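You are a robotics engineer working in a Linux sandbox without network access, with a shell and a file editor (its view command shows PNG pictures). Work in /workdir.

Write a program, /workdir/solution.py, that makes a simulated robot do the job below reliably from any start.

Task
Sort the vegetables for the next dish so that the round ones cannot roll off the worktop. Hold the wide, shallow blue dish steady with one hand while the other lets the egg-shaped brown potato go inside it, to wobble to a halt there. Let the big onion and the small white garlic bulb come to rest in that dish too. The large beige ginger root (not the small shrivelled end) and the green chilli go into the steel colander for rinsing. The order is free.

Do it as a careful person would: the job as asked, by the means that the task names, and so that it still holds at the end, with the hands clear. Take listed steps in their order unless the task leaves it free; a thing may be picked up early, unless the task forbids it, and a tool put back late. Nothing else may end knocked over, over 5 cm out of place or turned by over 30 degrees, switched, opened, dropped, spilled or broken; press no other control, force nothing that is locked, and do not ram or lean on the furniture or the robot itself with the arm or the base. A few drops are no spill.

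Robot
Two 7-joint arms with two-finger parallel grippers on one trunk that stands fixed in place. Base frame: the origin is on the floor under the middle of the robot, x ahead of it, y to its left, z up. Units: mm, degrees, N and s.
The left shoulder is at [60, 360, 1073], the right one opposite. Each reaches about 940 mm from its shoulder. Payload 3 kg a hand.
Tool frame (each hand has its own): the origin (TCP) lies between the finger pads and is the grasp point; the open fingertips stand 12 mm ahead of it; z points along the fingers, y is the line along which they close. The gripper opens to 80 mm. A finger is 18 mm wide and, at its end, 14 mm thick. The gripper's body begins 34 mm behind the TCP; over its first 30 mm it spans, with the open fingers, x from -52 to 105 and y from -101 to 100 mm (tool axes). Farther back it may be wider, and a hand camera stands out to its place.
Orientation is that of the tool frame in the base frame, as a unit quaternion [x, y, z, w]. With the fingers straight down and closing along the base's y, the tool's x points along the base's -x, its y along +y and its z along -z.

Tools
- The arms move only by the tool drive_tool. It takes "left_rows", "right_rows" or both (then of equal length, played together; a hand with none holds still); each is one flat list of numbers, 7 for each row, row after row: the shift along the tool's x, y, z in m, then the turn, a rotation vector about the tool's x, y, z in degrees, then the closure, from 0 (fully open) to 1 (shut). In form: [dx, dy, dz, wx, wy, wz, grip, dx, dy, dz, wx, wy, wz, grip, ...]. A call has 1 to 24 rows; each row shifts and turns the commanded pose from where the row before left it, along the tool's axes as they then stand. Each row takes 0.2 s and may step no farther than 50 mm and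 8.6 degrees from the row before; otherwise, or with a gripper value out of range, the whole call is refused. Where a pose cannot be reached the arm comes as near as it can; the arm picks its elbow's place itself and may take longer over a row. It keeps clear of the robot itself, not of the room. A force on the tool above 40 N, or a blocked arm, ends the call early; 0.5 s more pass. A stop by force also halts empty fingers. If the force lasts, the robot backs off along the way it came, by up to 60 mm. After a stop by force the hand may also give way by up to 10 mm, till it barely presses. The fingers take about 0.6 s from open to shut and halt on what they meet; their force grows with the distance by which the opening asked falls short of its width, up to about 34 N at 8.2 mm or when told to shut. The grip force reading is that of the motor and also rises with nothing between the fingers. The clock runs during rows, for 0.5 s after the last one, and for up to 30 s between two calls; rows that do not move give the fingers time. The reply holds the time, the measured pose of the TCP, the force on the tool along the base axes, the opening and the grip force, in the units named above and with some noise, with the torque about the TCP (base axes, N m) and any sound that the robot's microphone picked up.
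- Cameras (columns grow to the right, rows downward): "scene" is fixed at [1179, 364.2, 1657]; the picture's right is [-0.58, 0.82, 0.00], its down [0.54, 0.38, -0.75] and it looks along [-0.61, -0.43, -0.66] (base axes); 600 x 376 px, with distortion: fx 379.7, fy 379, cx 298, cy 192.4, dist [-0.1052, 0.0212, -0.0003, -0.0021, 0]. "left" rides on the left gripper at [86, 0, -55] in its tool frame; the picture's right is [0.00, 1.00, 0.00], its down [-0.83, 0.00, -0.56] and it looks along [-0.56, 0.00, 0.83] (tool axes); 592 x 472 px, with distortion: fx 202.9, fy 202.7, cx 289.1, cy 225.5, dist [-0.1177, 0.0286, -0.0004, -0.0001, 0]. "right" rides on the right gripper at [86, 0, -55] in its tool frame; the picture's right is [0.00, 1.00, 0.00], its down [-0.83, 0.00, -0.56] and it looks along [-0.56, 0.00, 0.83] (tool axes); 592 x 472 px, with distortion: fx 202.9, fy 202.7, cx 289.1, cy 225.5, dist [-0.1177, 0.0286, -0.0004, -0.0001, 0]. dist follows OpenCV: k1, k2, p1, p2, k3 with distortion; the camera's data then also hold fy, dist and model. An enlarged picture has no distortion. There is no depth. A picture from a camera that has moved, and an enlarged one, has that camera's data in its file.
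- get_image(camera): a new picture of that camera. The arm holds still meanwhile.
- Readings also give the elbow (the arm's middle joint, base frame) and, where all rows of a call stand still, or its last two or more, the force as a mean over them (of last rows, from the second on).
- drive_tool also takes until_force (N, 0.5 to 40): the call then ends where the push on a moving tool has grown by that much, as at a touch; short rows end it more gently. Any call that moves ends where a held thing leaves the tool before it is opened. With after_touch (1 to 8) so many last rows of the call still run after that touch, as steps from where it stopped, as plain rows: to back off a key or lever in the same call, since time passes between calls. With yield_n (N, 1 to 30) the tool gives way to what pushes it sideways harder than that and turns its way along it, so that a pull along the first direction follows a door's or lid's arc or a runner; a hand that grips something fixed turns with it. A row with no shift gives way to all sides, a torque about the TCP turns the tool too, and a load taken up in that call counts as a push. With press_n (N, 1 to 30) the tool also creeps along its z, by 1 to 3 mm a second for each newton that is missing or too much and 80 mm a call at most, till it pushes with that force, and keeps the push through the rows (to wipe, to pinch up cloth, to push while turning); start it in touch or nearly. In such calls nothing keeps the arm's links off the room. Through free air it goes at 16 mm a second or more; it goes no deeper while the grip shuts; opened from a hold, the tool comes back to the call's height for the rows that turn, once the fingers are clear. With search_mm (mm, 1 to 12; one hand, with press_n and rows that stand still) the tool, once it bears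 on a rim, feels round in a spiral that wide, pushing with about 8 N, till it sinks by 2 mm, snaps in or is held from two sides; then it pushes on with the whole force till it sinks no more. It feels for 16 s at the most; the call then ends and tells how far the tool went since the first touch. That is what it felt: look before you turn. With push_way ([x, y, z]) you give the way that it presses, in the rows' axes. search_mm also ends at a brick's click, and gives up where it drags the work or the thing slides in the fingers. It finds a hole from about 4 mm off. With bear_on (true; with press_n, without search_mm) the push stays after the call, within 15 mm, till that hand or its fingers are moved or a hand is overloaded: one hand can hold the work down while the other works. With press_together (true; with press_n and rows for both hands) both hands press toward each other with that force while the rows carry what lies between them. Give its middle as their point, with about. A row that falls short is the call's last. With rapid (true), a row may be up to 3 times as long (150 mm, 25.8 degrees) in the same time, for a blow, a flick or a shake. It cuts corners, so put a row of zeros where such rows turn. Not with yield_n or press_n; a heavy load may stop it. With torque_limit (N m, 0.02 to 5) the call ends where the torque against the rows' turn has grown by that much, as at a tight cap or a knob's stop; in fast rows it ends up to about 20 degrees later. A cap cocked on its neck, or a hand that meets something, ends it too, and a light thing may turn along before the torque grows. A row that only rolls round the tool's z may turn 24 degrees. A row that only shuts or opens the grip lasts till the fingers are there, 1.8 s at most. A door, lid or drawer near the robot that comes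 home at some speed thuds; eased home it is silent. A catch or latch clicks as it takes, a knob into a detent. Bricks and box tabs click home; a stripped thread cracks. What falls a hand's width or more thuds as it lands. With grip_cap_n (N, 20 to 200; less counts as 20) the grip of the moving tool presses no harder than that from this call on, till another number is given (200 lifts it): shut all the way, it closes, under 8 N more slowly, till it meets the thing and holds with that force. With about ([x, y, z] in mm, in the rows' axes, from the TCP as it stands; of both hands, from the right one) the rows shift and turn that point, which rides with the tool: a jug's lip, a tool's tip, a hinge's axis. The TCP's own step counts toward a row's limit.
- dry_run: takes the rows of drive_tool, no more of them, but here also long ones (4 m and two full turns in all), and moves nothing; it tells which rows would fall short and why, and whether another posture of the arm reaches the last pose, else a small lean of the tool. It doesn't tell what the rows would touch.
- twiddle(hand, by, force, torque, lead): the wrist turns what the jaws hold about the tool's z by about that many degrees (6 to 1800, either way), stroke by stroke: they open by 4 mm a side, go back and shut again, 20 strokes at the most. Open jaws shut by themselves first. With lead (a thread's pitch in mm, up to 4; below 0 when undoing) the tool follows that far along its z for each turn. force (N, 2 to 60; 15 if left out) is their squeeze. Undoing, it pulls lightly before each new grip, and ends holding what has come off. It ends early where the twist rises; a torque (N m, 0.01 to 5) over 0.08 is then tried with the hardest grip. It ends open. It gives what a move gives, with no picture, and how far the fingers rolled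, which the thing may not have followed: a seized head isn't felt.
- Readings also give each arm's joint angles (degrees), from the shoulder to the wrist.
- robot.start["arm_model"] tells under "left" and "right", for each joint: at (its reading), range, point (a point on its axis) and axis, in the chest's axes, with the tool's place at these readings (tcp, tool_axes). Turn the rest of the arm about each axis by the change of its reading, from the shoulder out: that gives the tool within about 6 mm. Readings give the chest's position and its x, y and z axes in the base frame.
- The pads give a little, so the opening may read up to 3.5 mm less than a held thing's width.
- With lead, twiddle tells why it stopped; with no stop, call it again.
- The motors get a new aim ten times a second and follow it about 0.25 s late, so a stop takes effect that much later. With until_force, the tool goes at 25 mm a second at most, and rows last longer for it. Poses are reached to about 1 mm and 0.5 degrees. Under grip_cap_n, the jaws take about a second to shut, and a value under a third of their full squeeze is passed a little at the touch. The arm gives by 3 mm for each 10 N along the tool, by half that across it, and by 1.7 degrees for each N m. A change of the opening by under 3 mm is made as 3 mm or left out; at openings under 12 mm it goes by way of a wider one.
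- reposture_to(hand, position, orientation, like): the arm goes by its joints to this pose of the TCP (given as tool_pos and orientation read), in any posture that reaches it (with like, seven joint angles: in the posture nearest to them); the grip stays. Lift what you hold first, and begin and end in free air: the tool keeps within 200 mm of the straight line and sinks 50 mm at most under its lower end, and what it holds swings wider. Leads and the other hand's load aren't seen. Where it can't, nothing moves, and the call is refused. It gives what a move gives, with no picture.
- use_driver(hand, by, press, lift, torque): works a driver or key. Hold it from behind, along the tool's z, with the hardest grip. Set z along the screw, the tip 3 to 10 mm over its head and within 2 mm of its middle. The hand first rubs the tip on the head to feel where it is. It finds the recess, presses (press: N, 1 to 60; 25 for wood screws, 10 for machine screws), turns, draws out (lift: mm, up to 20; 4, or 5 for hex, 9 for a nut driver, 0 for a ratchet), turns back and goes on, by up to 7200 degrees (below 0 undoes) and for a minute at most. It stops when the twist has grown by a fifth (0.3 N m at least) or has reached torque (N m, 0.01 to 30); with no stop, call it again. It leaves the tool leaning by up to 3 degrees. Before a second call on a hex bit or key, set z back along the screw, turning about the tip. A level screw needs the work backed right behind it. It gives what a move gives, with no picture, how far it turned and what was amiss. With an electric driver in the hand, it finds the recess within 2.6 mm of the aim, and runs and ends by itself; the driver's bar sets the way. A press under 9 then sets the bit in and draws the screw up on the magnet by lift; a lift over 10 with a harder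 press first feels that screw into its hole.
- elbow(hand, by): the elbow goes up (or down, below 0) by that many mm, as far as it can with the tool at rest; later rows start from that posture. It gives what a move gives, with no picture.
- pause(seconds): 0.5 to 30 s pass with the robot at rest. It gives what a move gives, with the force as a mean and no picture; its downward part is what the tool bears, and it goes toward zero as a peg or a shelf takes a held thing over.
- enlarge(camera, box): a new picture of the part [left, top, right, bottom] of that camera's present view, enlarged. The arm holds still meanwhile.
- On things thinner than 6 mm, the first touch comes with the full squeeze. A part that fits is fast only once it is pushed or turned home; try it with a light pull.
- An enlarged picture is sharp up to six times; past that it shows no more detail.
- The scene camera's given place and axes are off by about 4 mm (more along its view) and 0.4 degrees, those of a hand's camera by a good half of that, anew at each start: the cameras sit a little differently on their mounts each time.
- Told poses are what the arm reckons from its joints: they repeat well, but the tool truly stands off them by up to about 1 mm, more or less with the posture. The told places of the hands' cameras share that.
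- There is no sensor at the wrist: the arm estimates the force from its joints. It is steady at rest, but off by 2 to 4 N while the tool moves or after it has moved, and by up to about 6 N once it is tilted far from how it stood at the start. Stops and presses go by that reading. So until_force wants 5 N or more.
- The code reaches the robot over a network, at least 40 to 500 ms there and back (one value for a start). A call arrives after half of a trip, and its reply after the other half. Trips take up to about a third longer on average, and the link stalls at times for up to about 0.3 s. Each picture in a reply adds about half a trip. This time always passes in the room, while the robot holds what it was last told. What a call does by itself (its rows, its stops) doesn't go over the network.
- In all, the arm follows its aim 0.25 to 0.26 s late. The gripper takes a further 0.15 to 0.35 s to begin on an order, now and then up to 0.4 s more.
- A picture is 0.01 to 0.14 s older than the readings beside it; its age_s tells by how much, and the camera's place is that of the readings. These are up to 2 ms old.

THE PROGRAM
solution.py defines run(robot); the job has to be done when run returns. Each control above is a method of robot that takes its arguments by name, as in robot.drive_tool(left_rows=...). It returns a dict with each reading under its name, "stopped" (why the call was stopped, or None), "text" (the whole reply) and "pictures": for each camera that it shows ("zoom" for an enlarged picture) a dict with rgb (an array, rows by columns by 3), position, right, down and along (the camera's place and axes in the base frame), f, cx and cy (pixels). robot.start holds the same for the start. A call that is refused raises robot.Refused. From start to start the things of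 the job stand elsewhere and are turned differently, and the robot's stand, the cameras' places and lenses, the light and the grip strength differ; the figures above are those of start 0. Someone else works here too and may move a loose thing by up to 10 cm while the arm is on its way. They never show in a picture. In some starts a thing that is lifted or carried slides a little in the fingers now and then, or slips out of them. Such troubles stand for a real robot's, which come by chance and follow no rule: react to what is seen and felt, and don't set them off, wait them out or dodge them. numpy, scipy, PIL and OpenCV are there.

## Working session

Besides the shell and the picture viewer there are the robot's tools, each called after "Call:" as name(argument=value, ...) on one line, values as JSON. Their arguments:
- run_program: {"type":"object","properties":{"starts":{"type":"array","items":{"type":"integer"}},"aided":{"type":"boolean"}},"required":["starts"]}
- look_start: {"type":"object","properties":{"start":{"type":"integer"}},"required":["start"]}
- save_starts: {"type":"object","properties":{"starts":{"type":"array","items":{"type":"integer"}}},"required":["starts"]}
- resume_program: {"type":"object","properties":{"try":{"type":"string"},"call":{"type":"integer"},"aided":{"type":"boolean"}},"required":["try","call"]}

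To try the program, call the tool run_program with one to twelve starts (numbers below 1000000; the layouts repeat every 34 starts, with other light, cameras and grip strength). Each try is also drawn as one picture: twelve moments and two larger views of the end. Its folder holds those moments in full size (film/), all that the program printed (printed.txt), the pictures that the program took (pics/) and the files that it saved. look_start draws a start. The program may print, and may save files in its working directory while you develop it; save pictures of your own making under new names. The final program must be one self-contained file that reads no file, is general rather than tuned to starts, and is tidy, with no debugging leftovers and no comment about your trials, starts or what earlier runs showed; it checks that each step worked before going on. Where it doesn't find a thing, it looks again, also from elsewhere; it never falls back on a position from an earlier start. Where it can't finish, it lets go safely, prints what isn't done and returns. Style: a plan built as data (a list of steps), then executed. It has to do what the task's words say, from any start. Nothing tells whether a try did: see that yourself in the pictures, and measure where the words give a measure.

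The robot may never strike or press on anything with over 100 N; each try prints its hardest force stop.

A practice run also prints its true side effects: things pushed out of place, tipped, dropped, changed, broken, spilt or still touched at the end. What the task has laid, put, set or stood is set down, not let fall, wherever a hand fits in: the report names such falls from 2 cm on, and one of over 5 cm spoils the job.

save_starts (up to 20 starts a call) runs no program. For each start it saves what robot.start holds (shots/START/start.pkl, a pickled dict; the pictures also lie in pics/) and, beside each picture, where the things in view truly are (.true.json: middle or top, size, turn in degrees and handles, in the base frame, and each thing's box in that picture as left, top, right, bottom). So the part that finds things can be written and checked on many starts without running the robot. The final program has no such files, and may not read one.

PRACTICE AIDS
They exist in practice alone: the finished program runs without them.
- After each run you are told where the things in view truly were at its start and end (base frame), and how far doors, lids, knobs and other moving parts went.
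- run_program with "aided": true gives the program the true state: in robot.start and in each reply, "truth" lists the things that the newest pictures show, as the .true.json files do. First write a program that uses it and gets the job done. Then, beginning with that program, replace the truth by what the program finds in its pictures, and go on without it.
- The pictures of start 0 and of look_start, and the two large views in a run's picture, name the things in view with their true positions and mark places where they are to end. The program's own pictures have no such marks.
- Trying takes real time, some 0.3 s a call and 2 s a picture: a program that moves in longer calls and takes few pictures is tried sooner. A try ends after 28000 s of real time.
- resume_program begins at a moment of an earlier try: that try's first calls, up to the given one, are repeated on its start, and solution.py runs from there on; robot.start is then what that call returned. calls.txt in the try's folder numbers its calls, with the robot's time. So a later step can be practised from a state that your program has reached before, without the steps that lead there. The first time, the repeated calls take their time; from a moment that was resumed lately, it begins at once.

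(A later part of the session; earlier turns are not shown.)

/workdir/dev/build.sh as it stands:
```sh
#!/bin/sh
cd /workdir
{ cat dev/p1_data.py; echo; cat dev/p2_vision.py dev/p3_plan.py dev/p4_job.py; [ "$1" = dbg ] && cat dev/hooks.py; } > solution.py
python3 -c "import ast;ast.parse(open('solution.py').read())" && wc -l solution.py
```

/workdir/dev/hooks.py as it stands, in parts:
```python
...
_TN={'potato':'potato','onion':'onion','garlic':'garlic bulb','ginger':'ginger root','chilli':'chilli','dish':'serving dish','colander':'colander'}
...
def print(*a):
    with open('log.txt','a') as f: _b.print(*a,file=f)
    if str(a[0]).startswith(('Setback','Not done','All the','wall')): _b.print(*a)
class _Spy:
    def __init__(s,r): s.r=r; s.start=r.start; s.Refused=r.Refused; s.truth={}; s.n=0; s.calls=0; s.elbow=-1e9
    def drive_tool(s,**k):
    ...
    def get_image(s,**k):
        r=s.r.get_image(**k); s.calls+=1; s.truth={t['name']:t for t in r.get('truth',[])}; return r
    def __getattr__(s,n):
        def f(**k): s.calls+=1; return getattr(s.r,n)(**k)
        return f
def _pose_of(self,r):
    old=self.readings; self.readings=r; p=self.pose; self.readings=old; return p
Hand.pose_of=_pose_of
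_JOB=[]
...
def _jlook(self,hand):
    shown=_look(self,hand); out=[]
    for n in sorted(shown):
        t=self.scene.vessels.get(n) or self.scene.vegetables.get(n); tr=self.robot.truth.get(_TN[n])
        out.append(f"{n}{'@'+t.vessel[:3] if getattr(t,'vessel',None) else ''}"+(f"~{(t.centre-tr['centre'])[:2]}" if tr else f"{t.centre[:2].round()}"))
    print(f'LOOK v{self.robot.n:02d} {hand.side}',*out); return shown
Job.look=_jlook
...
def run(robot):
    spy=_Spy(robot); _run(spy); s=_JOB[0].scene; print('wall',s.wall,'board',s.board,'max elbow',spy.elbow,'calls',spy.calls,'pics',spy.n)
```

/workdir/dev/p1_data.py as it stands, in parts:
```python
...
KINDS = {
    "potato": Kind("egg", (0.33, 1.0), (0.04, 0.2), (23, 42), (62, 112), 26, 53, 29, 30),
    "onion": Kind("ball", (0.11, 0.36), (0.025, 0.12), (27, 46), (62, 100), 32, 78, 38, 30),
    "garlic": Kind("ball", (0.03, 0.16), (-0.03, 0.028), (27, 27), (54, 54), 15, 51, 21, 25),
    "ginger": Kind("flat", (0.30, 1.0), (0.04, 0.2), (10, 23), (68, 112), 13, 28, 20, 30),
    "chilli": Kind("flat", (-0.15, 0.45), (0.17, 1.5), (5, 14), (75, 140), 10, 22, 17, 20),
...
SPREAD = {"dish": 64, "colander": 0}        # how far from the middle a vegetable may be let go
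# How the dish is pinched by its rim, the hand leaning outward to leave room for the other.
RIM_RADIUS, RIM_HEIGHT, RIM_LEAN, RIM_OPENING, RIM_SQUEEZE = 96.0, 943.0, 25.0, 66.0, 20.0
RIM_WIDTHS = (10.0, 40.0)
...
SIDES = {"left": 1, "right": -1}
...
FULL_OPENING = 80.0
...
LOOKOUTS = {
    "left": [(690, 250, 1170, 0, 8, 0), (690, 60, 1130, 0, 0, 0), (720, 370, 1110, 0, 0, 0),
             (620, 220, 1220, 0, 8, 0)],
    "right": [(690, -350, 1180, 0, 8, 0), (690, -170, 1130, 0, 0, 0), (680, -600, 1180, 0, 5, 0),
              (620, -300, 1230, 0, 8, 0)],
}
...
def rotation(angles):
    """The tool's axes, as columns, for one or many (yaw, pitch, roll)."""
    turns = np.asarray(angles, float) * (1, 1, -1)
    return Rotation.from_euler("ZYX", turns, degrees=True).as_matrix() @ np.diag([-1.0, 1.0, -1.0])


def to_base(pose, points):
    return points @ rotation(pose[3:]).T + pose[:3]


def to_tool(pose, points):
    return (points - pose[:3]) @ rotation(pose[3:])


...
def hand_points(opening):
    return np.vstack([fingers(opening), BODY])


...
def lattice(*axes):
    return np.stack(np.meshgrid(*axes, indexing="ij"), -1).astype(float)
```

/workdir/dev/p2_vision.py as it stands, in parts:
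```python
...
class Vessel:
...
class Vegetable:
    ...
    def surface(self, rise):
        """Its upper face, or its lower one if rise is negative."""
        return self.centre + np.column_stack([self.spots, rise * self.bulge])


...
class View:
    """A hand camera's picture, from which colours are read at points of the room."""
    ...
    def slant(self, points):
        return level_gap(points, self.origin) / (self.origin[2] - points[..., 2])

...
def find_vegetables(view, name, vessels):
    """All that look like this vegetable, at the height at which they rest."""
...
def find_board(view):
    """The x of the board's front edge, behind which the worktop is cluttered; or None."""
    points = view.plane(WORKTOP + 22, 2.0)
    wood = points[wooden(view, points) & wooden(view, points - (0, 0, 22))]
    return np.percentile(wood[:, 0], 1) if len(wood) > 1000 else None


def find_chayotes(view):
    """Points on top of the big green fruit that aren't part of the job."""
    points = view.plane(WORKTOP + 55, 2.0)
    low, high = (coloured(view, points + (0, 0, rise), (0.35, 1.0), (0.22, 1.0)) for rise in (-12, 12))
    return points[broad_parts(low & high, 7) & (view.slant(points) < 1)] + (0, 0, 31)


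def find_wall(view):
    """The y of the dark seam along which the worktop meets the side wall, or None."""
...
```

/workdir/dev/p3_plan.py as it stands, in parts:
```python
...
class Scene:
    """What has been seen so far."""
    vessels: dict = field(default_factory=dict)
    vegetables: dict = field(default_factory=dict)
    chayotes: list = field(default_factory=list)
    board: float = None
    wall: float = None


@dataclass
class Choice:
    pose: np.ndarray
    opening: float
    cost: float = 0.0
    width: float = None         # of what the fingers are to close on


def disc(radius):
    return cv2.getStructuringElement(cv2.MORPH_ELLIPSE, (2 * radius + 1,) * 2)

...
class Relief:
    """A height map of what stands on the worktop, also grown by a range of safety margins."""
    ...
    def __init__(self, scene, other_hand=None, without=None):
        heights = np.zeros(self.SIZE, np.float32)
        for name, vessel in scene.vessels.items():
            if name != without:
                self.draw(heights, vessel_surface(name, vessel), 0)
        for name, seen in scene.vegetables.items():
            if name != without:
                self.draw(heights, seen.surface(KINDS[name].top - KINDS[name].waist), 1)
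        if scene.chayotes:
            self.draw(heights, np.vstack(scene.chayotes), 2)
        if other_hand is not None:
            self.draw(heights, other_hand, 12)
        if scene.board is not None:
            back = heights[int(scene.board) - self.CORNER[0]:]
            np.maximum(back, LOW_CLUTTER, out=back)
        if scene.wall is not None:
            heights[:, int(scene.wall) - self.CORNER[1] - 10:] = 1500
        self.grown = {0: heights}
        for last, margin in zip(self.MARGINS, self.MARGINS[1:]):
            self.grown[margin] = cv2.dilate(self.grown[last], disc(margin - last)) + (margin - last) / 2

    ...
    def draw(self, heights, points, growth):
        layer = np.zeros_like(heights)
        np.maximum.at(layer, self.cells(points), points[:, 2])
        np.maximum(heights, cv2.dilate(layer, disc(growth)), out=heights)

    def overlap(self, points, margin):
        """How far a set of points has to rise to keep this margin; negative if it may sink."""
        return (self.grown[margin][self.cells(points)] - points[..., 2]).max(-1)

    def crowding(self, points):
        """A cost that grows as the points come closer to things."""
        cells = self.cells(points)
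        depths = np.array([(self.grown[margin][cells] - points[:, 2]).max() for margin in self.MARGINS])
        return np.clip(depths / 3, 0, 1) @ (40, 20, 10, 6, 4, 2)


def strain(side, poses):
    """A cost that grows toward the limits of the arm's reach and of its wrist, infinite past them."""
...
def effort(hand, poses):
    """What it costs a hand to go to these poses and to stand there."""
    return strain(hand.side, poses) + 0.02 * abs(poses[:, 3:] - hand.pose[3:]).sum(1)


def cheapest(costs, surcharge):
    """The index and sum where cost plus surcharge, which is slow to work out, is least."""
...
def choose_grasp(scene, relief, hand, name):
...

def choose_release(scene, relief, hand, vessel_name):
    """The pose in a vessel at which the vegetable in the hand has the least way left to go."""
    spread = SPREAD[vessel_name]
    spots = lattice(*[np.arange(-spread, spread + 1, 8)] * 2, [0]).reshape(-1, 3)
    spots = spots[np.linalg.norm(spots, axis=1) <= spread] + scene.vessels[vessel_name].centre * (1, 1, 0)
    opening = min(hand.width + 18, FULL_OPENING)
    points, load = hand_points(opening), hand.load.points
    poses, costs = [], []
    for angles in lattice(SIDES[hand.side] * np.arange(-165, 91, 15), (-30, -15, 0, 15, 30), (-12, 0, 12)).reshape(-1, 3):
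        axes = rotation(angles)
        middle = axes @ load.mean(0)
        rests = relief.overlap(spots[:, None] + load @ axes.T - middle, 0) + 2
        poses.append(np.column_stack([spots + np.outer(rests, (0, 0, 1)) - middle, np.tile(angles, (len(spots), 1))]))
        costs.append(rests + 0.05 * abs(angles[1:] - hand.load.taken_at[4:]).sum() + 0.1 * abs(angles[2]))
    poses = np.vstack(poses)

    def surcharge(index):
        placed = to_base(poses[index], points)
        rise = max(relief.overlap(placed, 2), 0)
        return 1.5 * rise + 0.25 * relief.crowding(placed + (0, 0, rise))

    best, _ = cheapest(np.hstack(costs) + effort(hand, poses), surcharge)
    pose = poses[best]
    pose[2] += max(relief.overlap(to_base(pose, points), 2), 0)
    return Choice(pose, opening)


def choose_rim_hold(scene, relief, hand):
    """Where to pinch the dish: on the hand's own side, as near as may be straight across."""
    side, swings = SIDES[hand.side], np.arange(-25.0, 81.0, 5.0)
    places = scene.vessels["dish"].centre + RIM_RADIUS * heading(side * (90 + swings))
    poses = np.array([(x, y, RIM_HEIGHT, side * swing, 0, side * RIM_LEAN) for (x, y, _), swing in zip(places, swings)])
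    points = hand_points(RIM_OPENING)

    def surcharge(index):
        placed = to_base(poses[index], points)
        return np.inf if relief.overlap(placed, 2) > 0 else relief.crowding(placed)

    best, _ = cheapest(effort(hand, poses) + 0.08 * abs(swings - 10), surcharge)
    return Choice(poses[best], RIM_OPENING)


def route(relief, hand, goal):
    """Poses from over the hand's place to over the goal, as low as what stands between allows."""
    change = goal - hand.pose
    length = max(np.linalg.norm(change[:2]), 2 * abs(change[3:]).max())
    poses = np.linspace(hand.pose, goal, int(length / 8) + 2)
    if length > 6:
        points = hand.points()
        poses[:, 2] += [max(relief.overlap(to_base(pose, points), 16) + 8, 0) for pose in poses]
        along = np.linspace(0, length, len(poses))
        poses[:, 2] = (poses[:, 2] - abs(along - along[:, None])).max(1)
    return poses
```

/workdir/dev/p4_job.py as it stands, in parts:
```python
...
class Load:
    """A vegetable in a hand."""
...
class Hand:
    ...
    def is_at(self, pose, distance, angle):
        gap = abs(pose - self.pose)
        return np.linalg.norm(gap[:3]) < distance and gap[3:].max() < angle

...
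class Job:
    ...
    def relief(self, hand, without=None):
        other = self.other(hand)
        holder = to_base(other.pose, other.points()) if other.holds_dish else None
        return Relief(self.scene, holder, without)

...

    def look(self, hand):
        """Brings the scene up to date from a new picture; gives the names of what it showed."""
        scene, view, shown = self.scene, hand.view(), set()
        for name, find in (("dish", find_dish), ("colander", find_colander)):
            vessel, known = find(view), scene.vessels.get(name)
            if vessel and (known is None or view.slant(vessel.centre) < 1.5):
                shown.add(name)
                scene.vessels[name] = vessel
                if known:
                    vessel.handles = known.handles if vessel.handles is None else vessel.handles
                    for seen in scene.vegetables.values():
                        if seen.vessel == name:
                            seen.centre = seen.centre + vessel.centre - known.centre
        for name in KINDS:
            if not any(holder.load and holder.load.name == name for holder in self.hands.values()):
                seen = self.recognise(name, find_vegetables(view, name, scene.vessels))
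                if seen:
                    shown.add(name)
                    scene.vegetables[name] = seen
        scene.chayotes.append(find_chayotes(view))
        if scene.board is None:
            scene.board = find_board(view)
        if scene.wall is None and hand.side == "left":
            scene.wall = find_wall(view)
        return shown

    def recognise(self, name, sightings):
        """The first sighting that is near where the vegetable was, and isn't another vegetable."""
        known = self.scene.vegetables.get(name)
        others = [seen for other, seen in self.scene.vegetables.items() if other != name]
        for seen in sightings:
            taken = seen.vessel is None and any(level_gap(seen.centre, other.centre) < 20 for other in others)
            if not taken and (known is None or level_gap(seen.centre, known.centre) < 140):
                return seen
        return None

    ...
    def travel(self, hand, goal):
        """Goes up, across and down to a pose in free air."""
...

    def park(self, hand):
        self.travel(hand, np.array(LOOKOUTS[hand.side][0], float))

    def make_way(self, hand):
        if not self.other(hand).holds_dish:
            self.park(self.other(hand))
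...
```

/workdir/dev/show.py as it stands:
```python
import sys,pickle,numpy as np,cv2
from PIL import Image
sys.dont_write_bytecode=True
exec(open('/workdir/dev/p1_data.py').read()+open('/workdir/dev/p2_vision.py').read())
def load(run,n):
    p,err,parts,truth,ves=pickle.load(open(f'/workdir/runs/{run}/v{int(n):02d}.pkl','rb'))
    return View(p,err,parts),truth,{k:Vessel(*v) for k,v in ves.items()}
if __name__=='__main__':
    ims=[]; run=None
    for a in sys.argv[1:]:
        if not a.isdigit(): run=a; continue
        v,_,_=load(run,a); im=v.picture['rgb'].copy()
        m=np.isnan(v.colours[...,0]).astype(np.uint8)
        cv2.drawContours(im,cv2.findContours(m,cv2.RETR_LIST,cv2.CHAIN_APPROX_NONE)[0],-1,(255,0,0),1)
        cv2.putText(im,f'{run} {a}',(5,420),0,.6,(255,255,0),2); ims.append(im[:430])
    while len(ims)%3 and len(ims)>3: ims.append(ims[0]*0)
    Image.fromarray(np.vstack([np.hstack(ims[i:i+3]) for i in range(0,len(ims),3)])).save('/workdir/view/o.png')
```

View /workdir/view/o.png

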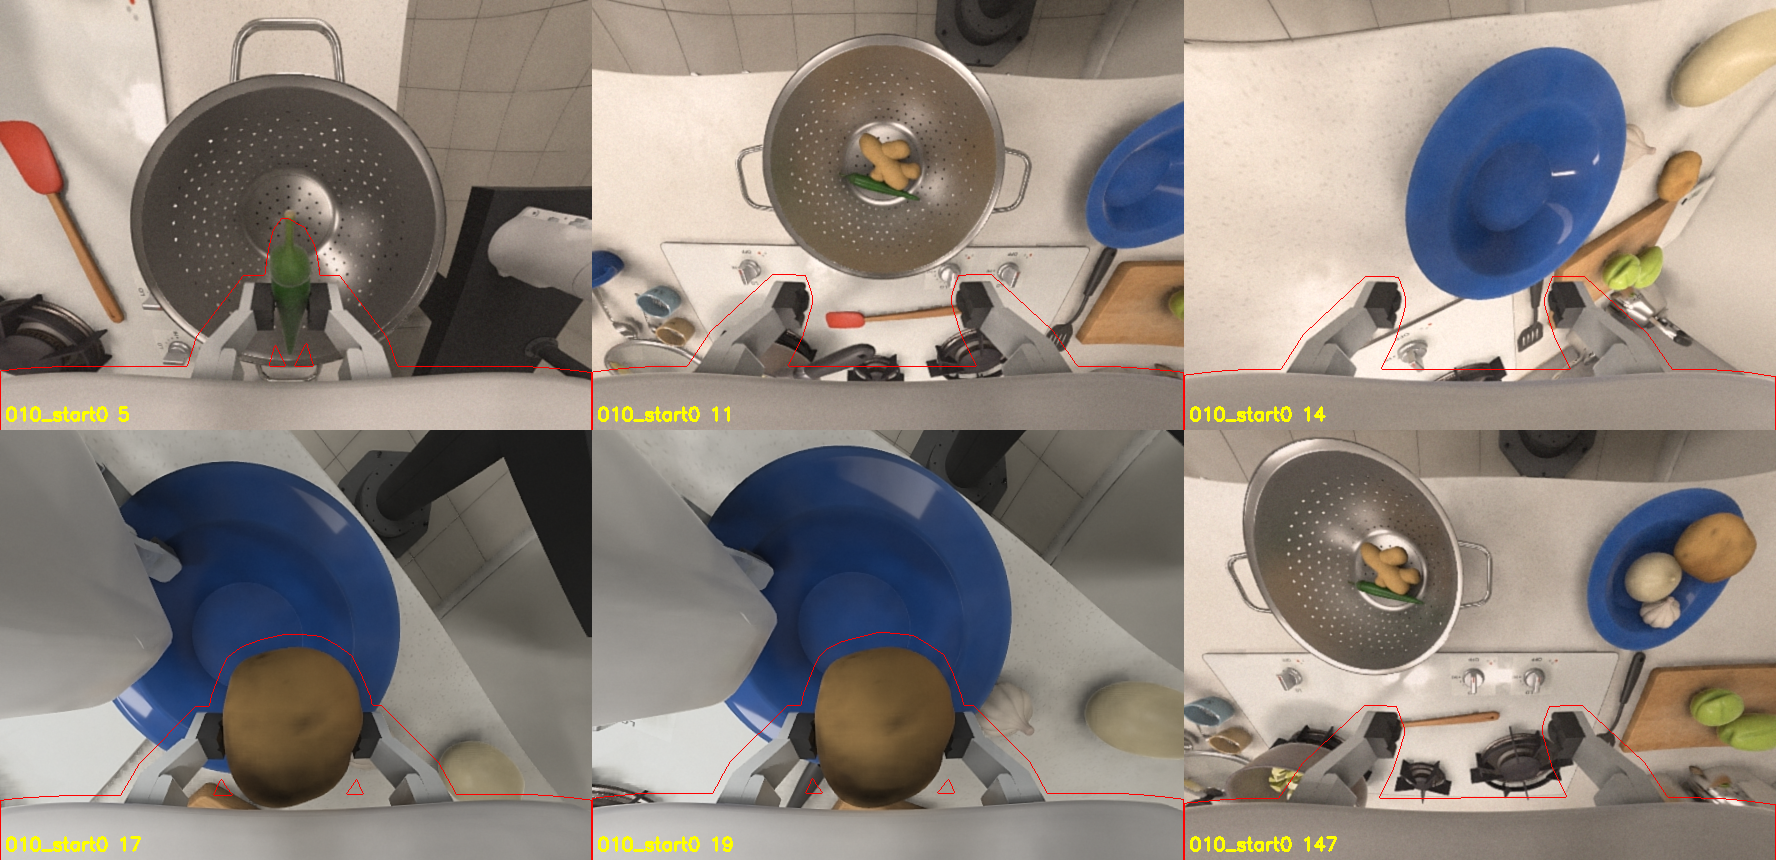

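```bash
cd /workdir && python3 - <<'EOF'
s=open('dev/p3_plan.py').read()
a=s.index('def choose_release'); b=s.index('def choose_rim_hold')
s=s[:a]+'''def choose_release(scene, relief, hand, vessel_name):
    """The pose in a vessel at which the vegetable in the hand has the least way left to go."""
    spread, load = SPREAD[vessel_name], hand.load
    spots = lattice(*[np.arange(-spread, spread + 1, 8)] * 2, [0]).reshape(-1, 3)
    spots = spots[np.linalg.norm(spots, axis=1) <= spread] + scene.vessels[vessel_name].centre * (1, 1, 0)
    turns = lattice(SIDES[hand.side] * np.arange(-165, 91, 15), np.arange(-30, 31, 10), (-12, 0, 12))
    poses, costs = [], []
    for angles in turns.reshape(-1, 3):
        carried = load.points @ rotation(angles).T
        rests = relief.overlap(spots[:, None] + carried, 0) + 2
        poses.append(np.column_stack([spots[:, :2], rests, np.tile(angles, (len(spots), 1))]))
        costs.append(rests + carried[:, 2].mean() + 0.05 * abs(angles[1] - load.taken_at[4]) + 0.15 * abs(angles[2]))
    poses = np.vstack(poses)
    opening = min(hand.width + 18, FULL_OPENING)
    points = hand_points(opening)

    def surcharge(index):
        placed = to_base(poses[index], points)
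        rise = max(relief.overlap(placed, 2), 0)
        return 1.5 * rise + 0.25 * relief.crowding(placed + (0, 0, rise))

    best, _ = cheapest(np.hstack(costs) + effort(hand, poses), surcharge)
    pose = poses[best]
    pose[2] += max(relief.overlap(to_base(pose, points), 2), 0)
    return Choice(pose, opening)


'''+s[b:]
s=s.replace('''        poses[:, 2] += [max(relief.overlap(to_base(pose, points), 16) + 8, 0) for pose in poses]
        along = np.linspace(0, length, len(poses))
        poses[:, 2] = (poses[:, 2] - abs(along - along[:, None])).max(1)
''','''        needed = np.array([pose[2] + relief.overlap(to_base(pose, points), 16) + 8 for pose in poses])
        along = np.linspace(0, length, len(poses))
        poses[:, 2] = np.maximum(poses[:, 2], (needed - abs(along - along[:, None])).max(1))
''')
s=s.replace("self.draw(heights, other_hand, 12)","self.draw(heights, other_hand, 6)")
open('dev/p3_plan.py','w').write(s)
s=open('dev/p1_data.py').read()
s=s.replace("= 96.0, 943.0, 25.0, 66.0, 20.0","= 96.0, 943.0, 30.0, 66.0, 20.0")
open('dev/p1_data.py','w').write(s)
EOF
cat > dev/t_plan.py <<'EOF'
import sys,time,types; sys.path.insert(0,'/workdir/dev'); sys.dont_write_bytecode=True
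import pickle
exec(''.join(open(f'/workdir/dev/{f}.py').read() for f in ('p1_data','p2_vision','p3_plan','p4_job')))
np.set_printoptions(precision=1,suppress=True,linewidth=200)
from scipy.spatial import cKDTree
def load(run,n):
    p,err,parts,truth,ves=pickle.load(open(f'/workdir/runs/{run}/v{int(n):02d}.pkl','rb')); return View(p,err,parts)
pot=find_vegetables(load('010_start0',16),'potato',{})[0]
H=lambda side,pose,**k: types.SimpleNamespace(side=side,pose=np.array(pose,float),**k)
for dish,col in (((640,-50),(630,-480)),((690,-100),(680,-530)),((740,-50),(730,-480)),((740,-100),(730,-530)),((667,-12),(680,-430)),((640,-100),(630,-530)),((780,-140),(730,-530)),((620,-130),(630,-480))):
    sc=Scene(vessels={'dish':Vessel(np.array([*dish,944.])),'colander':Vessel(np.array([*col,1022.]),90.)},vegetables={'potato':pot},board=col[0]+180.,wall=590)
    L=H('left',(690,250,1170,0,8,0)); R=H('right',(690,-350,1170,0,8,0))
    hold=choose_rim_hold(sc,Relief(sc,None,'dish'),R)
    g=choose_grasp(sc,Relief(sc,None,'potato'),L,'potato'); sc.vegetables={}
    surf=np.vstack([pot.surface(-26)[::13],pot.surface(26)[::13]])
    L=H('left',g.pose,width=64,load=Load('potato',to_tool(g.pose,surf),g.pose,64))
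    hp=to_base(hold.pose,hand_points(23)); t=time.time()
    r=choose_release(sc,Relief(sc,hp),L,'dish'); t=time.time()-t
    gap=min(cKDTree(hp).query(to_base(r.pose,hand_points(80))+(0,0,dz))[0].min() for dz in range(0,130,10))
    print(dish,'hold',hold.pose,'rel',r.pose-(*dish,0,0,0,0),'centre z',to_base(r.pose,L.load.points).mean(0)[2].round(),'gap',gap.round(),'strain',strain('left',r.pose[None]),strain('right',hold.pose[None]),round(t,1))
EOF
python3 dev/t_plan.py
```

```text
(640, -50) hold [ 623.3 -144.5  943.   -10.     0.   -30. ] rel [ -8.   24.  951.5 -45.  -20.    0. ] centre z 949.0 gap 11.0 strain [0.4] [0.1] 3.3
(690, -100) hold [ 673.3 -194.5  943.   -10.     0.   -30. ] rel [ -8.   24.  951.5 -45.  -20.    0. ] centre z 949.0 gap 11.0 strain [0.] [0.] 2.6
(740, -50) hold [ 723.3 -144.5  943.   -10.     0.   -30. ] rel [ -8.   24.  951.5 -45.  -20.    0. ] centre z 949.0 gap 11.0 strain [0.] [0.] 2.6
(740, -100) hold [ 723.3 -194.5  943.   -10.     0.   -30. ] rel [ -8.   24.  951.5 -45.  -20.    0. ] centre z 949.0 gap 11.0 strain [0.] [0.] 2.3
(667, -12) hold [ 650.3 -106.5  943.   -10.     0.   -30. ] rel [ -8.   24.  951.5 -45.  -20.    0. ] centre z 949.0 gap 11.0 strain [0.3] [0.] 3.1
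(640, -100) hold [ 623.3 -194.5  943.   -10.     0.   -30. ] rel [ -8.   24.  951.5 -45.  -20.    0. ] centre z 949.0 gap 11.0 strain [0.1] [0.] 2.9
(780, -140) hold [ 796.7 -234.5  943.    10.     0.   -30. ] rel [ -8.   24.  952.5 -45.  -30.  -12. ] centre z 950.0 gap 13.0 strain [0.6] [0.2] 1.9
(620, -130) hold [ 579.4 -217.   943.   -25.     0.   -30. ] rel [ 16.   16.  946.6  15.   10.    0. ] centre z 944.0 gap 8.0 strain [3.1] [4.1] 2.8
```

```bash
cd /workdir && python3 - <<'EOF'
s=open('dev/p4_job.py').read()
a=s.index('    def look(self, hand):'); b=s.index('    def recognise')
s=s[:a]+'''    def look(self, hand):
        """Brings the scene up to date from a new picture; gives the names of what is accounted for."""
        scene, view = self.scene, hand.view()
        held = {holder.load.name for holder in self.hands.values() if holder.load}
        held |= {"dish" for holder in self.hands.values() if holder.holds_dish}
        shown = set(held)
        for name, find in (("dish", find_dish), ("colander", find_colander)):
            vessel = None if name in held else find(view)
            if vessel and (name not in scene.vessels or view.slant(vessel.centre) < 1.5):
                shown.add(name)
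                scene.set_vessel(name, vessel)
        for name in KINDS:
            seen = None if name in held else self.recognise(name, find_vegetables(view, name, scene.vessels))
            if seen:
                shown.add(name)
                scene.vegetables[name] = seen
        scene.chayotes.append(find_chayotes(view))
        if scene.board is None:
            scene.board = find_board(view)
        if scene.wall is None and hand.side == "left":
            scene.wall = find_wall(view)
        return shown

'''+s[b:]
s=s.replace('''    def park(self, hand):
        self.travel(hand, np.array(LOOKOUTS[hand.side][0], float))
''','''    def park(self, hand):
        lookout = np.array(LOOKOUTS[hand.side][0], float)
        if not hand.is_at(lookout, 5, 3):
            self.travel(hand, lookout)
''')
open('dev/p4_job.py','w').write(s)
s=open('dev/p3_plan.py').read()
s=s.replace('''    wall: float = None

''','''    wall: float = None

    def set_vessel(self, name, vessel):
        """Takes in a new sighting of a vessel; what lies in it has moved along."""
        known = self.vessels.get(name, vessel)
        if vessel.handles is None:
            vessel.handles = known.handles
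        for seen in self.vegetables.values():
            if seen.vessel == name:
                seen.centre = seen.centre + vessel.centre - known.centre
        self.vessels[name] = vessel

''',1)
open('dev/p3_plan.py','w').write(s)
s=open('dev/hooks.py').read()
s=s.replace("        t=self.scene.vessels.get(n) or self.scene.vegetables.get(n); tr","        t=self.scene.vessels.get(n) or self.scene.vegetables.get(n)\n        if t is None: continue\n        tr")
s=s.replace("s.truth={t['name']:t for t in r.get('truth',[])}; return r","""s.truth={t['name']:t for t in r.get('truth',[])}
        for n,m in _TN.items():
            if m in s.truth:
                c=np.array(s.truth[m]['centre'])
                if n in s.last and np.linalg.norm(c-s.last[n])>4: print('   truth moved',n,s.last[n],c,'tilt',s.truth[m]['tilt'])
                s.last[n]=c
        return r""").replace("s.elbow=-1e9","s.elbow=-1e9; s.last={n:np.array(t['centre']) for n,m in _TN.items() for t in r.start.get('truth',[]) if t['name']==m}")
s=s.replace("'calls',spy.calls,'pics',spy.n)","'calls',spy.calls,'pics',spy.n,'real',round(_time.time()-_T0))").replace("_JOB=[]","_JOB=[]; _T0=_time.time()")
open('dev/hooks.py','w').write(s)
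EOF
dev/build.sh dbg
```

```text
1182 solution.py
```

Call:
run_program(starts=[1,2,3,4], aided=true)

```text
start 1: the program ran to its end; ended at 249 s after 126 calls; force stops 0; side effects: none; picture: runs/011_start1/film.png
truly, at the start (base frame, mm): potato middle [650.0, 357.0, 926.0], turned -48.0 degrees; serving dish middle [690.0, -100.0, 922.0], turned -90.0 degrees; onion middle [784.0, 378.0, 939.0], turned 95.0 degrees; garlic bulb middle [688.0, 150.0, 926.0], turned 132.0 degrees; ginger root middle [780.0, -328.0, 914.0], turned -173.0 degrees; colander middle [680.0, -530.0, 962.0], turned -90.0 degrees; chilli middle [649.0, -305.0, 911.0], turned -127.0 degrees; left burner knob middle [877.0, -280.0, 917.0], turned to 0.0 degrees (shut 0.0, open 170.0); middle burner knob middle [877.0, -400.0, 917.0], turned to 0.0 degrees (shut 0.0, open 170.0)
truly, at the end (base frame, mm): potato middle [699.0, -85.0, 933.0], turned -41.0 degrees; serving dish middle [690.0, -103.0, 922.0], turned -90.0 degrees; onion middle [659.0, -133.0, 961.0], turned 17.0 degrees; garlic bulb middle [741.0, -57.0, 967.0], turned 92.0 degrees; ginger root middle [684.0, -519.0, 942.0], turned -163.0 degrees; colander middle [680.0, -531.0, 962.0], turned -90.0 degrees; chilli middle [682.0, -539.0, 933.0], turned -145.0 degrees; middle burner knob middle [877.0, -400.0, 917.0], turned to 0.0 degrees (shut 0.0, open 170.0); left burner knob middle [877.0, -280.0, 917.0], turned to 0.0 degrees (shut 0.0, open 170.0); whole chayote middle [940.0, 120.0, 952.0], turned -150.0 degrees; kitchen scale tare button middle [895.0, 393.0, 919.0], slid to -0.0 (shut 0.0, open 2.0); whole chayote middle [1000.0, 240.0, 955.0], turned -65.0 degrees; wooden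 board middle [980.0, 165.0, 911.0], turned -88.0 degrees; red silicone spatula middle [993.0, -499.0, 912.0], turned -82.0 degrees; kitchen scale middle [980.0, 450.0, 909.0], turned -89.0 degrees
truly, parts that move: left burner knob turns from 0 (shut) to 170 (open) degrees: 0 at the start, 0 to 0 on the way, 0 at the end; middle burner knob turns from 0 (shut) to 170 (open) degrees: 0 at the start, 0 to 0 on the way, 0 at the end; kitchen scale tare button slides from 0 (shut) to 2 (open) mm: -0 at the start, -0 to -0 on the way, -0 at the end; store cupboard door turns from 0 (shut) to 108 (open) degrees: 0 at the start, 0 to 0 on the way, 0 at the end; right burner knob turns from 0 (shut) to 170 (open) degrees: 0 at the start, 0 to 0 on the way, 0 at the end
Setback: the left hand fell short: None
Setback: the left hand fell short: None
All the vegetables are sorted.
wall 546.7977000000001 board 856.0 max elbow 359.3 calls 126 pics 27 real 349

start 2: the program ran to its end; ended at 287 s after 147 calls; force stops 0; side effects: none; picture: runs/011_start2/film.png
truly, at the start (base frame, mm): potato middle [604.0, 435.0, 926.0], turned 94.0 degrees; serving dish middle [690.0, 0.0, 922.0], turned -90.0 degrees; onion middle [773.0, 306.0, 939.0], turned 27.0 degrees; garlic bulb middle [589.0, 186.0, 926.0], turned 40.0 degrees; ginger root middle [740.0, -200.0, 914.0], turned -90.0 degrees; colander middle [680.0, -430.0, 962.0], turned -90.0 degrees; chilli middle [620.0, -220.0, 911.0], turned 146.0 degrees; whole chayote middle [940.0, 220.0, 952.0], turned -150.0 degrees
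truly, at the end (base frame, mm): potato middle [722.0, 70.0, 932.0], turned 79.0 degrees; serving dish middle [726.0, 52.0, 922.0], turned -90.0 degrees; onion middle [761.0, 30.0, 956.0], turned 96.0 degrees; garlic bulb middle [668.0, 61.0, 964.0], turned 49.0 degrees; ginger root middle [693.0, -421.0, 938.0], turned -131.0 degrees; colander middle [679.0, -429.0, 962.0], turned -90.0 degrees; chilli middle [655.0, -439.0, 933.0], turned 109.0 degrees; middle burner knob middle [877.0, -300.0, 917.0], turned to 0.0 degrees (shut 0.0, open 170.0); whole chayote middle [940.0, 220.0, 952.0], turned -150.0 degrees; left burner knob middle [877.0, -180.0, 917.0], turned to 0.0 degrees (shut 0.0, open 170.0); wooden board middle [980.0, 265.0, 911.0], turned -88.0 degrees; whole chayote middle [1000.0, 340.0, 955.0], turned -65.0 degrees; kitchen scale tare button middle [895.0, 493.0, 919.0], slid to -0.0 (shut 0.0, open 2.0); red silicone spatula middle [993.0, -399.0, 912.0], turned -82.0 degrees; turner middle [990.0, 35.0, 910.0], turned 0.0 degrees
truly, parts that move: middle burner knob turns from 0 (shut) to 170 (open) degrees: 0 at the start, 0 to 0 on the way, 0 at the end; left burner knob turns from 0 (shut) to 170 (open) degrees: 0 at the start, 0 to 0 on the way, 0 at the end; kitchen scale tare button slides from 0 (shut) to 2 (open) mm: -0 at the start, -0 to -0 on the way, -0 at the end; store cupboard door turns from 0 (shut) to 108 (open) degrees: 0 at the start, 0 to 0 on the way, 0 at the end; right burner knob turns from 0 (shut) to 170 (open) degrees: 0 at the start, 0 to 0 on the way, 0 at the end
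Setback: the dish isn't held
Setback: the left hand fell short: None
Setback: the left hand fell short: None
All the vegetables are sorted.
wall 643.81404 board 856.0 max elbow 382.0 calls 147 pics 33 real 406

start 3: the program ran to its end; ended at 1308 s after 539 calls; force stops 0; side effects: none; picture: runs/011_start3/film.png
truly, at the start (base frame, mm): potato middle [606.0, 363.0, 926.0], turned 150.0 degrees; serving dish middle [640.0, -50.0, 922.0], turned -90.0 degrees; onion middle [741.0, 265.0, 939.0], turned 176.0 degrees; garlic bulb middle [753.0, 132.0, 926.0], turned 81.0 degrees; ginger root middle [717.0, -231.0, 914.0], turned 149.0 degrees; colander middle [630.0, -480.0, 962.0], turned -90.0 degrees; chilli middle [619.0, -244.0, 911.0], turned -87.0 degrees
truly, at the end (base frame, mm): potato middle [645.0, -42.0, 932.0], turned 72.0 degrees; serving dish middle [640.0, -52.0, 922.0], turned -90.0 degrees; onion middle [588.0, -34.0, 974.0], turned 156.0 degrees; garlic bulb middle [756.0, 137.0, 926.0], turned 80.0 degrees; ginger root middle [627.0, -488.0, 945.0], turned 145.0 degrees; colander middle [630.0, -480.0, 962.0], turned -90.0 degrees; chilli middle [638.0, -473.0, 933.0], turned -62.0 degrees; middle burner knob middle [827.0, -350.0, 917.0], turned to 0.0 degrees (shut 0.0, open 170.0); whole chayote middle [890.0, 170.0, 952.0], turned -150.0 degrees; left burner knob middle [827.0, -230.0, 917.0], turned to 0.0 degrees (shut 0.0, open 170.0); whole chayote middle [950.0, 290.0, 955.0], turned -65.0 degrees; kitchen scale tare button middle [845.0, 443.0, 919.0], slid to -0.0 (shut 0.0, open 2.0); wooden board middle [930.0, 215.0, 911.0], turned -88.0 degrees; red silicone spatula middle [943.0,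 -449.0, 912.0], turned -82.0 degrees; kitchen scale middle [930.0, 500.0, 909.0], turned -89.0 degrees; turner middle [940.0, -15.0, 910.0], turned 0.0 degrees
truly, parts that move: middle burner knob turns from 0 (shut) to 170 (open) degrees: 0 at the start, 0 to 0 on the way, 0 at the end; left burner knob turns from 0 (shut) to 170 (open) degrees: 0 at the start, 0 to 0 on the way, 0 at the end; kitchen scale tare button slides from 0 (shut) to 2 (open) mm: -0 at the start, -0 to -0 on the way, -0 at the end; store cupboard door turns from 0 (shut) to 108 (open) degrees: 0 at the start, 0 to 0 on the way, 0 at the end; right burner knob turns from 0 (shut) to 170 (open) degrees: 0 at the start, 0 to 0 on the way, 0 at the end
Setback: the left hand fell short: None
Setback: the dish doesn't stay where it is
Setback: the dish doesn't stay where it is
Setback: the dish doesn't stay where it is
Setback: the dish doesn't stay where it is
Setback: the dish doesn't stay where it is
Setback: the dish doesn't stay where it is
Setback: the dish doesn't stay where it is
Setback: the dish doesn't stay where it is
Setback: the dish doesn't stay where it is
Setback: the dish doesn't stay where it is
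Not done: the garlic isn't in the dish.
wall 594.30492 board 808.0 max elbow 363.2 calls 539 pics 187 real 2080

start 4: the program ran to its end; ended at 318 s after 151 calls; force stops 0; side effects: none; picture: runs/011_start4/film.png
truly, at the start (base frame, mm): potato middle [678.0, 113.0, 926.0], turned -73.0 degrees; serving dish middle [691.0, -86.0, 922.0], turned -178.0 degrees; onion middle [704.0, 344.0, 939.0], turned -30.0 degrees; garlic bulb middle [823.0, 186.0, 926.0], turned 0.0 degrees; ginger root middle [818.0, -310.0, 914.0], turned -58.0 degrees; colander middle [697.0, -596.0, 962.0], turned 94.0 degrees; chilli middle [665.0, -266.0, 911.0], turned 1.0 degrees
truly, at the end (base frame, mm): potato middle [692.0, -73.0, 932.0], turned -49.0 degrees; serving dish middle [691.0, -87.0, 922.0], turned -178.0 degrees; onion middle [648.0, -107.0, 969.0], turned -120.0 degrees; garlic bulb middle [741.0, -49.0, 963.0], turned -10.0 degrees; ginger root middle [685.0, -599.0, 943.0], turned -82.0 degrees; colander middle [696.0, -595.0, 962.0], turned 94.0 degrees; chilli middle [698.0, -595.0, 932.0], turned -56.0 degrees; middle burner knob middle [927.0, -400.0, 917.0], turned to 0.0 degrees (shut 0.0, open 170.0); left burner knob middle [927.0, -280.0, 917.0], turned to 0.0 degrees (shut 0.0, open 170.0); kitchen scale tare button middle [945.0, 393.0, 919.0], slid to -0.0 (shut 0.0, open 2.0); whole chayote middle [990.0, 120.0, 952.0], turned -150.0 degrees; whole chayote middle [1050.0, 240.0, 955.0], turned -65.0 degrees; wooden board middle [1030.0, 165.0, 911.0], turned -88.0 degrees
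truly, parts that move: middle burner knob turns from 0 (shut) to 170 (open) degrees: 0 at the start, 0 to 0 on the way, 0 at the end; left burner knob turns from 0 (shut) to 170 (open) degrees: 0 at the start, 0 to 0 on the way, 0 at the end; kitchen scale tare button slides from 0 (shut) to 2 (open) mm: -0 at the start, -0 to -0 on the way, -0 at the end; store cupboard door turns from 0 (shut) to 108 (open) degrees: 0 at the start, 0 to 0 on the way, 0 at the end; right burner knob turns from 0 (shut) to 170 (open) degrees: 0 at the start, 0 to 0 on the way, 0 at the end; left pan cupboard door turns from 0 (shut) to 108 (open) degrees: 0 at the start, 0 to 0 on the way, 0 at the end
Setback: the left hand fell short: None
Setback: the left hand fell short: None
All the vegetables are sorted.
wall 547.51012 board 908.0 max elbow 362.9 calls 151 pics 38 real 438
```

```bash
cd /workdir; for s in 1 2 4; do echo "--- $s"; grep -B3 -h 'Setback' runs/011_start$s/log.txt | cut -c1-200; grep -h -e 'truth moved' -e STOP runs/011_start$s/log.txt | cut -c1-250; done; echo --- 3; awk '/vegetable=.potato/{f=1} f' runs/011_start3/log.txt | grep -v '^  #' | cut -c1-150 | head -48
```

```text
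--- 1
  #103 t204.7 l n1  -> [ 651.5 -133.4 1063.9 -165.    29.8    0.1] w80.0 g0.1 F[2.5, 2.5, -0.1] j[32, 35, 18, 76, -42, 61, -102] el209 
  #104 t207.3 l n24  -> [ 667.9 -124.5 1065.5 -127.2   25.4   -0.3] w80.0 g0.0 F[0.3, 0.4, -0.2] j[43, 62, 10, 25, -34, 97, -83] el134 
  #105 t208.5 l n2  -> [ 663.9 -124.4 1064.  -122.6   24.5   -1.5] w80.0 g0.1 F[-0.1, 0.5, 0.2] j[43, 62, 10, 25, -33, 98, -78] el134 
Setback: the left hand fell short: None
--
  #121 t240.1 l n5  -> [ 739.1  -62.8 1065.7 -165.2   19.9   -0.2] w71.5 g0.1 F[1.6, -0.3, -0.1] j[26, 43, 14, 60, -27, 66, -121] el219 
  #122 t241.4 l n1  -> [ 739.1  -62.8 1065.2 -165.1   19.8   -0. ] w80.0 g0.0 F[1.6, -0.1, -0.1] j[27, 43, 14, 60, -27, 66, -120] el219 
  #123 t243.2 l n24  -> [ 736.4  -68.  1065.3 -138.6   18.2   -0.4] w80.0 g0.0 F[-0.1, 1.9, 0.2] j[35, 61, 7, 26, -24, 89, -101] el171 
Setback: the left hand fell short: None
   truth moved chilli [ 649. -305.  911.] [ 679. -538. 1071.] tilt 12
   truth moved chilli [ 679. -538. 1071.] [ 679. -536.  933.] tilt 6
   truth moved ginger [ 780. -328.  914.] [ 685. -532. 1075.] tilt 11
   truth moved ginger [ 685. -532. 1075.] [ 684. -519.  942.] tilt 25
   truth moved chilli [ 679. -536.  933.] [ 682. -539.  933.] tilt 0
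   truth moved potato [650. 357. 926.] [685. -81. 998.] tilt 25
   truth moved potato [685. -81. 998.] [696. -88. 932.] tilt 0
   truth moved onion [784. 378. 939.] [ 655. -133. 1003.] tilt 0
   truth moved onion [ 655. -133. 1003.] [ 659. -134.  961.] tilt 6
   truth moved garlic [688. 150. 926.] [ 731.  -54. 1005.] tilt 10
   truth moved garlic [ 731.  -54. 1005.] [741. -57. 967.] tilt 9
--- 2
  #59 t117.2 r n1  -> [673.8 -94.5 943.2  -9.9  -0.1 -30.1] w65.9 g0.1 F[0.7, -0.1, 1.1] j[6, 25, 15, 110, 35, 36, 2] el-317 
  #60 t119.2 r n7  -> [ 674.2  -94.8 1065.2   -9.9   -0.1  -30. ] w65.9 g0.0 F[-0.8, -0.7, 1.8] j[6, 15, 14, 105, 31, 49, 10] el-324 
  #61 t120.5 r n1  -> [ 674.3  -94.6 1064.9   -9.9   -0.1  -30.1] w80.0 g0.1 F[-0.7, -1.0, 1.8] j[6, 15, 14, 105, 31, 49, 10] el-324 
Setback: the dish isn't held
--
  #123 t245.4 l n5  -> [ 769.7   20.7 1064.   -14.8  -10.2    0.1] w80.0 g0.2 F[1.1, 0.5, -1.9] j[26, 42, 0, 61, -2, 68, 12] el241 
  #124 t246.3 l n1  -> [ 769.8   20.7 1064.2  -14.8  -10.2    0.1] w80.0 g0.0 F[1.1, 0.5, -1.8] j[26, 42, 0, 61, -2, 68, 12] el241 
  #125 t248.1 l n7  -> [ 766.5   37.5 1070.1   -7.1    0.4   -0.1] w80.0 g0.1 F[-0.4, 0.3, -0.4] j[25, 58, 0, 28, 0, 94, 17] el230 
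Setback: the left hand fell short: None
--
  #142 t280.1 l n6  -> [ 669.5   60.8 1065.1    0.    -0.7    0.3] w72.0 g0.2 F[-0.5, 0.8, -2.6] j[25, 23, 1, 88, -1, 68, 26] el274 
  #143 t281.4 l n1  -> [ 669.6   60.8 1065.3    0.    -0.2    0.3] w80.0 g0.1 F[0.0, 0.8, -2.6] j[25, 23, 2, 87, 0, 69, 26] el273 
  #144 t283.0 l n5  -> [ 742.8   53.5 1072.3    0.     7.7   -0. ] w80.0 g0.1 F[-0.6, 0.6, 0.0] j[23, 58, 2, 27, 2, 102, 24] el237 
Setback: the left hand fell short: None
   truth moved chilli [ 620. -220.  911.] [ 684. -435. 1074.] tilt 1
   truth moved chilli [ 684. -435. 1074.] [ 675. -435.  932.] tilt 41
   truth moved ginger [ 740. -200.  914.] [ 687. -421. 1078.] tilt 9
   truth moved ginger [ 687. -421. 1078.] [ 693. -421.  938.] tilt 8
   truth moved chilli [ 675. -435.  932.] [ 655. -439.  933.] tilt 4
   truth moved dish [690.   0. 922.] [726.  54. 922.] tilt 0
   truth moved potato [604. 435. 926.] [ 727.   74. 1000.] tilt 10
   truth moved potato [ 727.   74. 1000.] [727.  70. 932.] tilt 0
   truth moved onion [773. 306. 939.] [704.   8. 998.] tilt 30
   truth moved onion [704.   8. 998.] [768.  21. 998.] tilt 50
   truth moved onion [768.  21. 998.] [ 689.  250. 1168.] tilt 22
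   truth moved onion [ 689.  250. 1168.] [766.  21. 998.] tilt 40
  #119 t238.6 l n5 {'until_force': 7.0} -> [769.5  20.7 970.9 -14.8 -10.2   0.1] w71.2 g25.3 F[-1.4, 0.5, -0.3] j[26, 44, 0, 70, -2, 56, 12] el237 STOP stopped in row 5 (left hand): the force on the tool changed by as much as was asked; the commanded
   truth moved potato [727.  70. 932.] [722.  70. 932.] tilt 0
   truth moved onion [766.  21. 998.] [761.  30. 956.] tilt 56
   truth moved garlic [589. 186. 926.] [ 672.   63. 1004.] tilt 10
  #138 t273.3 l n6 {'until_force': 7.0} -> [668.7  60.8 959.9   0.   -0.7   0.3] w54.2 g24.7 F[-0.1, 0.1, 0.6] j[25, 28, 1, 96, -1, 55, 27] el264 STOP stopped in row 6 (left hand): the force on the tool changed by as much as was asked; the commanded 
   truth moved garlic [ 672.   63. 1004.] [668.  61. 964.] tilt 13
--- 4
  #128 t270.9 l n5  -> [ 644.6 -109.6 1065.2 -134.7   30.3    0. ] w79.9 g0.1 F[1.4, -0.5, -3.9] j[35, 42, 18, 63, -43, 83, -78] el185 
  #129 t271.9 l n1  -> [ 644.6 -109.4 1064.9 -134.7   30.5    0.1] w79.9 g0.0 F[1.4, -0.4, -3.9] j[35, 42, 18, 63, -43, 83, -78] el185 
  #130 t273.8 l n22  -> [ 655.  -107.3 1065.8 -117.    27.5    0.2] w79.9 g0.1 F[-1.2, -1.7, -5.0] j[42, 62, 14, 25, -39, 104, -73] el133 
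Setback: the left hand fell short: None
--
  #146 t307.7 l n5  -> [ 739.8  -48.  1065.6 -164.8   20.1   -0.2] w74.8 g0.0 F[1.0, -0.2, -2.8] j[20, 42, 23, 64, -34, 66, -118] el238 
  #147 t309.0 l n1  -> [ 739.9  -47.9 1065.3 -164.8   20.2   -0.3] w79.7 g0.0 F[1.0, -0.2, -2.7] j[20, 42, 23, 64, -34, 66, -118] el238 
  #148 t311.3 l n24  -> [ 736.2  -55.3 1066.7 -133.3   18.3   -0.3] w79.7 g0.0 F[-0.1, -1.0, -4.7] j[32, 62, 14, 25, -31, 92, -96] el173 
Setback: the left hand fell short: None
   truth moved chilli [ 665. -266.  911.] [ 697. -593. 1075.] tilt 1
   truth moved chilli [ 697. -594. 1074.] [ 699. -593.  933.] tilt 11
   truth moved ginger [ 818. -310.  914.] [ 787. -265.  914.] tilt 0
   truth moved ginger [ 787. -265.  914.] [ 770. -239.  914.] tilt 0
   truth moved ginger [ 770. -239.  914.] [ 697. -591. 1075.] tilt 0
   truth moved ginger [ 697. -591. 1075.] [ 685. -599.  943.] tilt 30
   truth moved potato [678. 113. 926.] [683. -61. 996.] tilt 10
   truth moved potato [683. -61. 996.] [694. -70. 933.] tilt 0
   truth moved onion [704. 344. 939.] [ 643. -108. 1002.] tilt 0
   truth moved onion [ 643. -108. 1002.] [ 648. -107.  969.] tilt 2
   truth moved garlic [823. 186. 926.] [ 742.  -46. 1004.] tilt 10
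   truth moved garlic [ 742.  -46. 1004.] [741. -49. 963.] tilt 13
--- 3
== Step(vegetable='potato', vessel='dish', steadied=True)
choose_grasp left ('potato',) [604.9 364.  929.  -30.    0.    0. ] open 80 cost 14.1 w 61.76537180435969 (0.0s)
choose_rim_hold right () [ 623.8 -146.   943.   -10.     0.   -30. ] open 66 cost 0.0 w None (0.0s)
LOOK v14 right dish~[-0.2 -1. ]
choose_rim_hold right () [ 623.1 -145.5  943.   -10.     0.   -30. ] open 66 cost 0.0 w None (0.0s)
LOOK v15 right dish~[-0.2 -1. ]
choose_rim_hold right () [ 623.1 -145.5  943.   -10.     0.   -30. ] open 66 cost 0.0 w None (0.0s)
choose_grasp left ('potato',) [604.9 364.  929.  -30.    0.    0. ] open 80 cost 14.1 w 61.76537180435969 (0.0s)
LOOK v16 left dish~[-0.2  1. ] potato~[-2.8  1.9]
choose_grasp left ('potato',) [603.6 365.5 929.  -30.    0.    0. ] open 80 cost 13.1 w 62.533320996790806 (0.0s)
LOOK v17 left dish~[-0.2  1. ] potato~[-4.2  2.7]
choose_grasp left ('potato',) [602.1 366.3 929.  -30.    0.    0. ] open 80 cost 13.8 w 60.66729559300637 (0.0s)
choose_release left ('dish',) [ 647.8  -27.   943.4 -105.   -20.     0. ] open 80 cost 0.0 w None (2.6s)
   truth moved potato [606. 363. 926.] [ 646.  -33. 1000.] tilt 21
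LOOK v18 left dish~[-0.2  1. ]
choose_release left ('dish',) [ 647.8  -27.   943.4 -105.   -20.     0. ] open 80 cost 0.0 w None (2.4s)
   truth moved potato [ 646.  -33. 1000.] [644. -42. 932.] tilt 0
LOOK v19 left dish~[-0.2  1. ] potato@dis~[0.2 1.2]
LOOK v20 left dish~[-0.2  1. ] potato@dis~[0.2 1.1]
== Step(vegetable='onion', vessel='dish', steadied=False)
choose_grasp left ('onion',) [ 739.   262.5  938.8 -125.    30.     0. ] open 80 cost 14.8 w 75.15344015507328 (0.0s)
choose_grasp left ('onion',) [ 739.   262.5  938.8 -125.    30.     0. ] open 80 cost 14.8 w 75.15344015507328 (0.0s)
LOOK v21 left garlic~[0.5 0. ] onion~[1.8 1.5]
choose_grasp left ('onion',) [ 740.3  263.5  938.8 -130.    30.     0. ] open 80 cost 13.5 w 74.20745069375107 (0.0s)
LOOK v22 left onion~[2.2 1.4]
choose_grasp left ('onion',) [ 740.7  263.4  938.8 -130.    30.     0. ] open 80 cost 13.4 w 73.05205693626976 (0.0s)
choose_release left ('dish',) [ 583.8  -35.   972.9 -150.    30.     0. ] open 80 cost 0.0 w None (1.6s)
   truth moved onion [741. 265. 939.] [ 584.  -34. 1003.] tilt 0
LOOK v23 left dish~[2.5 0.2] garlic~[-0.5  0.2]
choose_release left ('dish',) [ 586.5  -35.8  972.4 -150.    30.     0. ] open 80 cost 0.0 w None (1.6s)
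Setback: the left hand fell short: None
== Step(vegetable='onion', vessel='dish', steadied=False)
== Step(vegetable='garlic', vessel='dish', steadied=False)
choose_grasp left ('garlic',) [752.5 132.2 921.  -30.    0.    0. ] open 78 cost 10.6 w 55.98560287612603 (0.0s)
choose_grasp right ('garlic',) [750.9 130.5 928.5  15.  -20.  -12. ] open 78 cost 34.7 w 55.98560287612603 (0.0s)
choose_grasp left ('garlic',) [752.5 132.2 921.  -30.    0.    0. ] open 78 cost 10.6 w 55.98560287612603 (0.0s)
   truth moved onion [ 584.  -34. 1003.] [588. -34. 974.] tilt 2
LOOK v24 left garlic~[ 0.2 -0.2]
choose_grasp left ('garlic',) [753.2 131.8 921.  -30.    0.    0. ] open 78 cost 9.8 w 55.98560287612603 (0.0s)
LOOK v25 left garlic~[ 0.2 -0.2]
choose_grasp left ('garlic',) [753.2 131.8 921.  -30.    0.    0. ] open 78 cost 9.8 w 55.98560287612603 (0.0s)
choose_release left ('dish',) [682.5 -91.8 950.2 -75.  -20.  -12. ] open 72 cost 0.0 w None (1.4s)
   truth moved garlic [753. 132. 926.] [ 683.  -90. 1004.] tilt 24
LOOK v26 left
   truth moved garlic [ 683.  -90. 1004.] [ 690.  251. 1175.] tilt 7
LOOK v27 left dish~[ 0.2 -0.5] onion@dis~[ 1.  -4.7] potato@dis~[ 4.5 -0.3]
choose_release left ('dish',) [680.2 -84.5 948.6 -75.    0.  -12. ] open 72 cost 0.0 w None (1.3s)
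   truth moved garlic [ 690.  251. 1175.] [ 681.  -85. 1004.] tilt 12
```

```bash
cd /workdir && python3 dev/show.py 011_start1 27 011_start2 33 011_start4 38 011_start3 22 27 28
```

```text
(no output)
```

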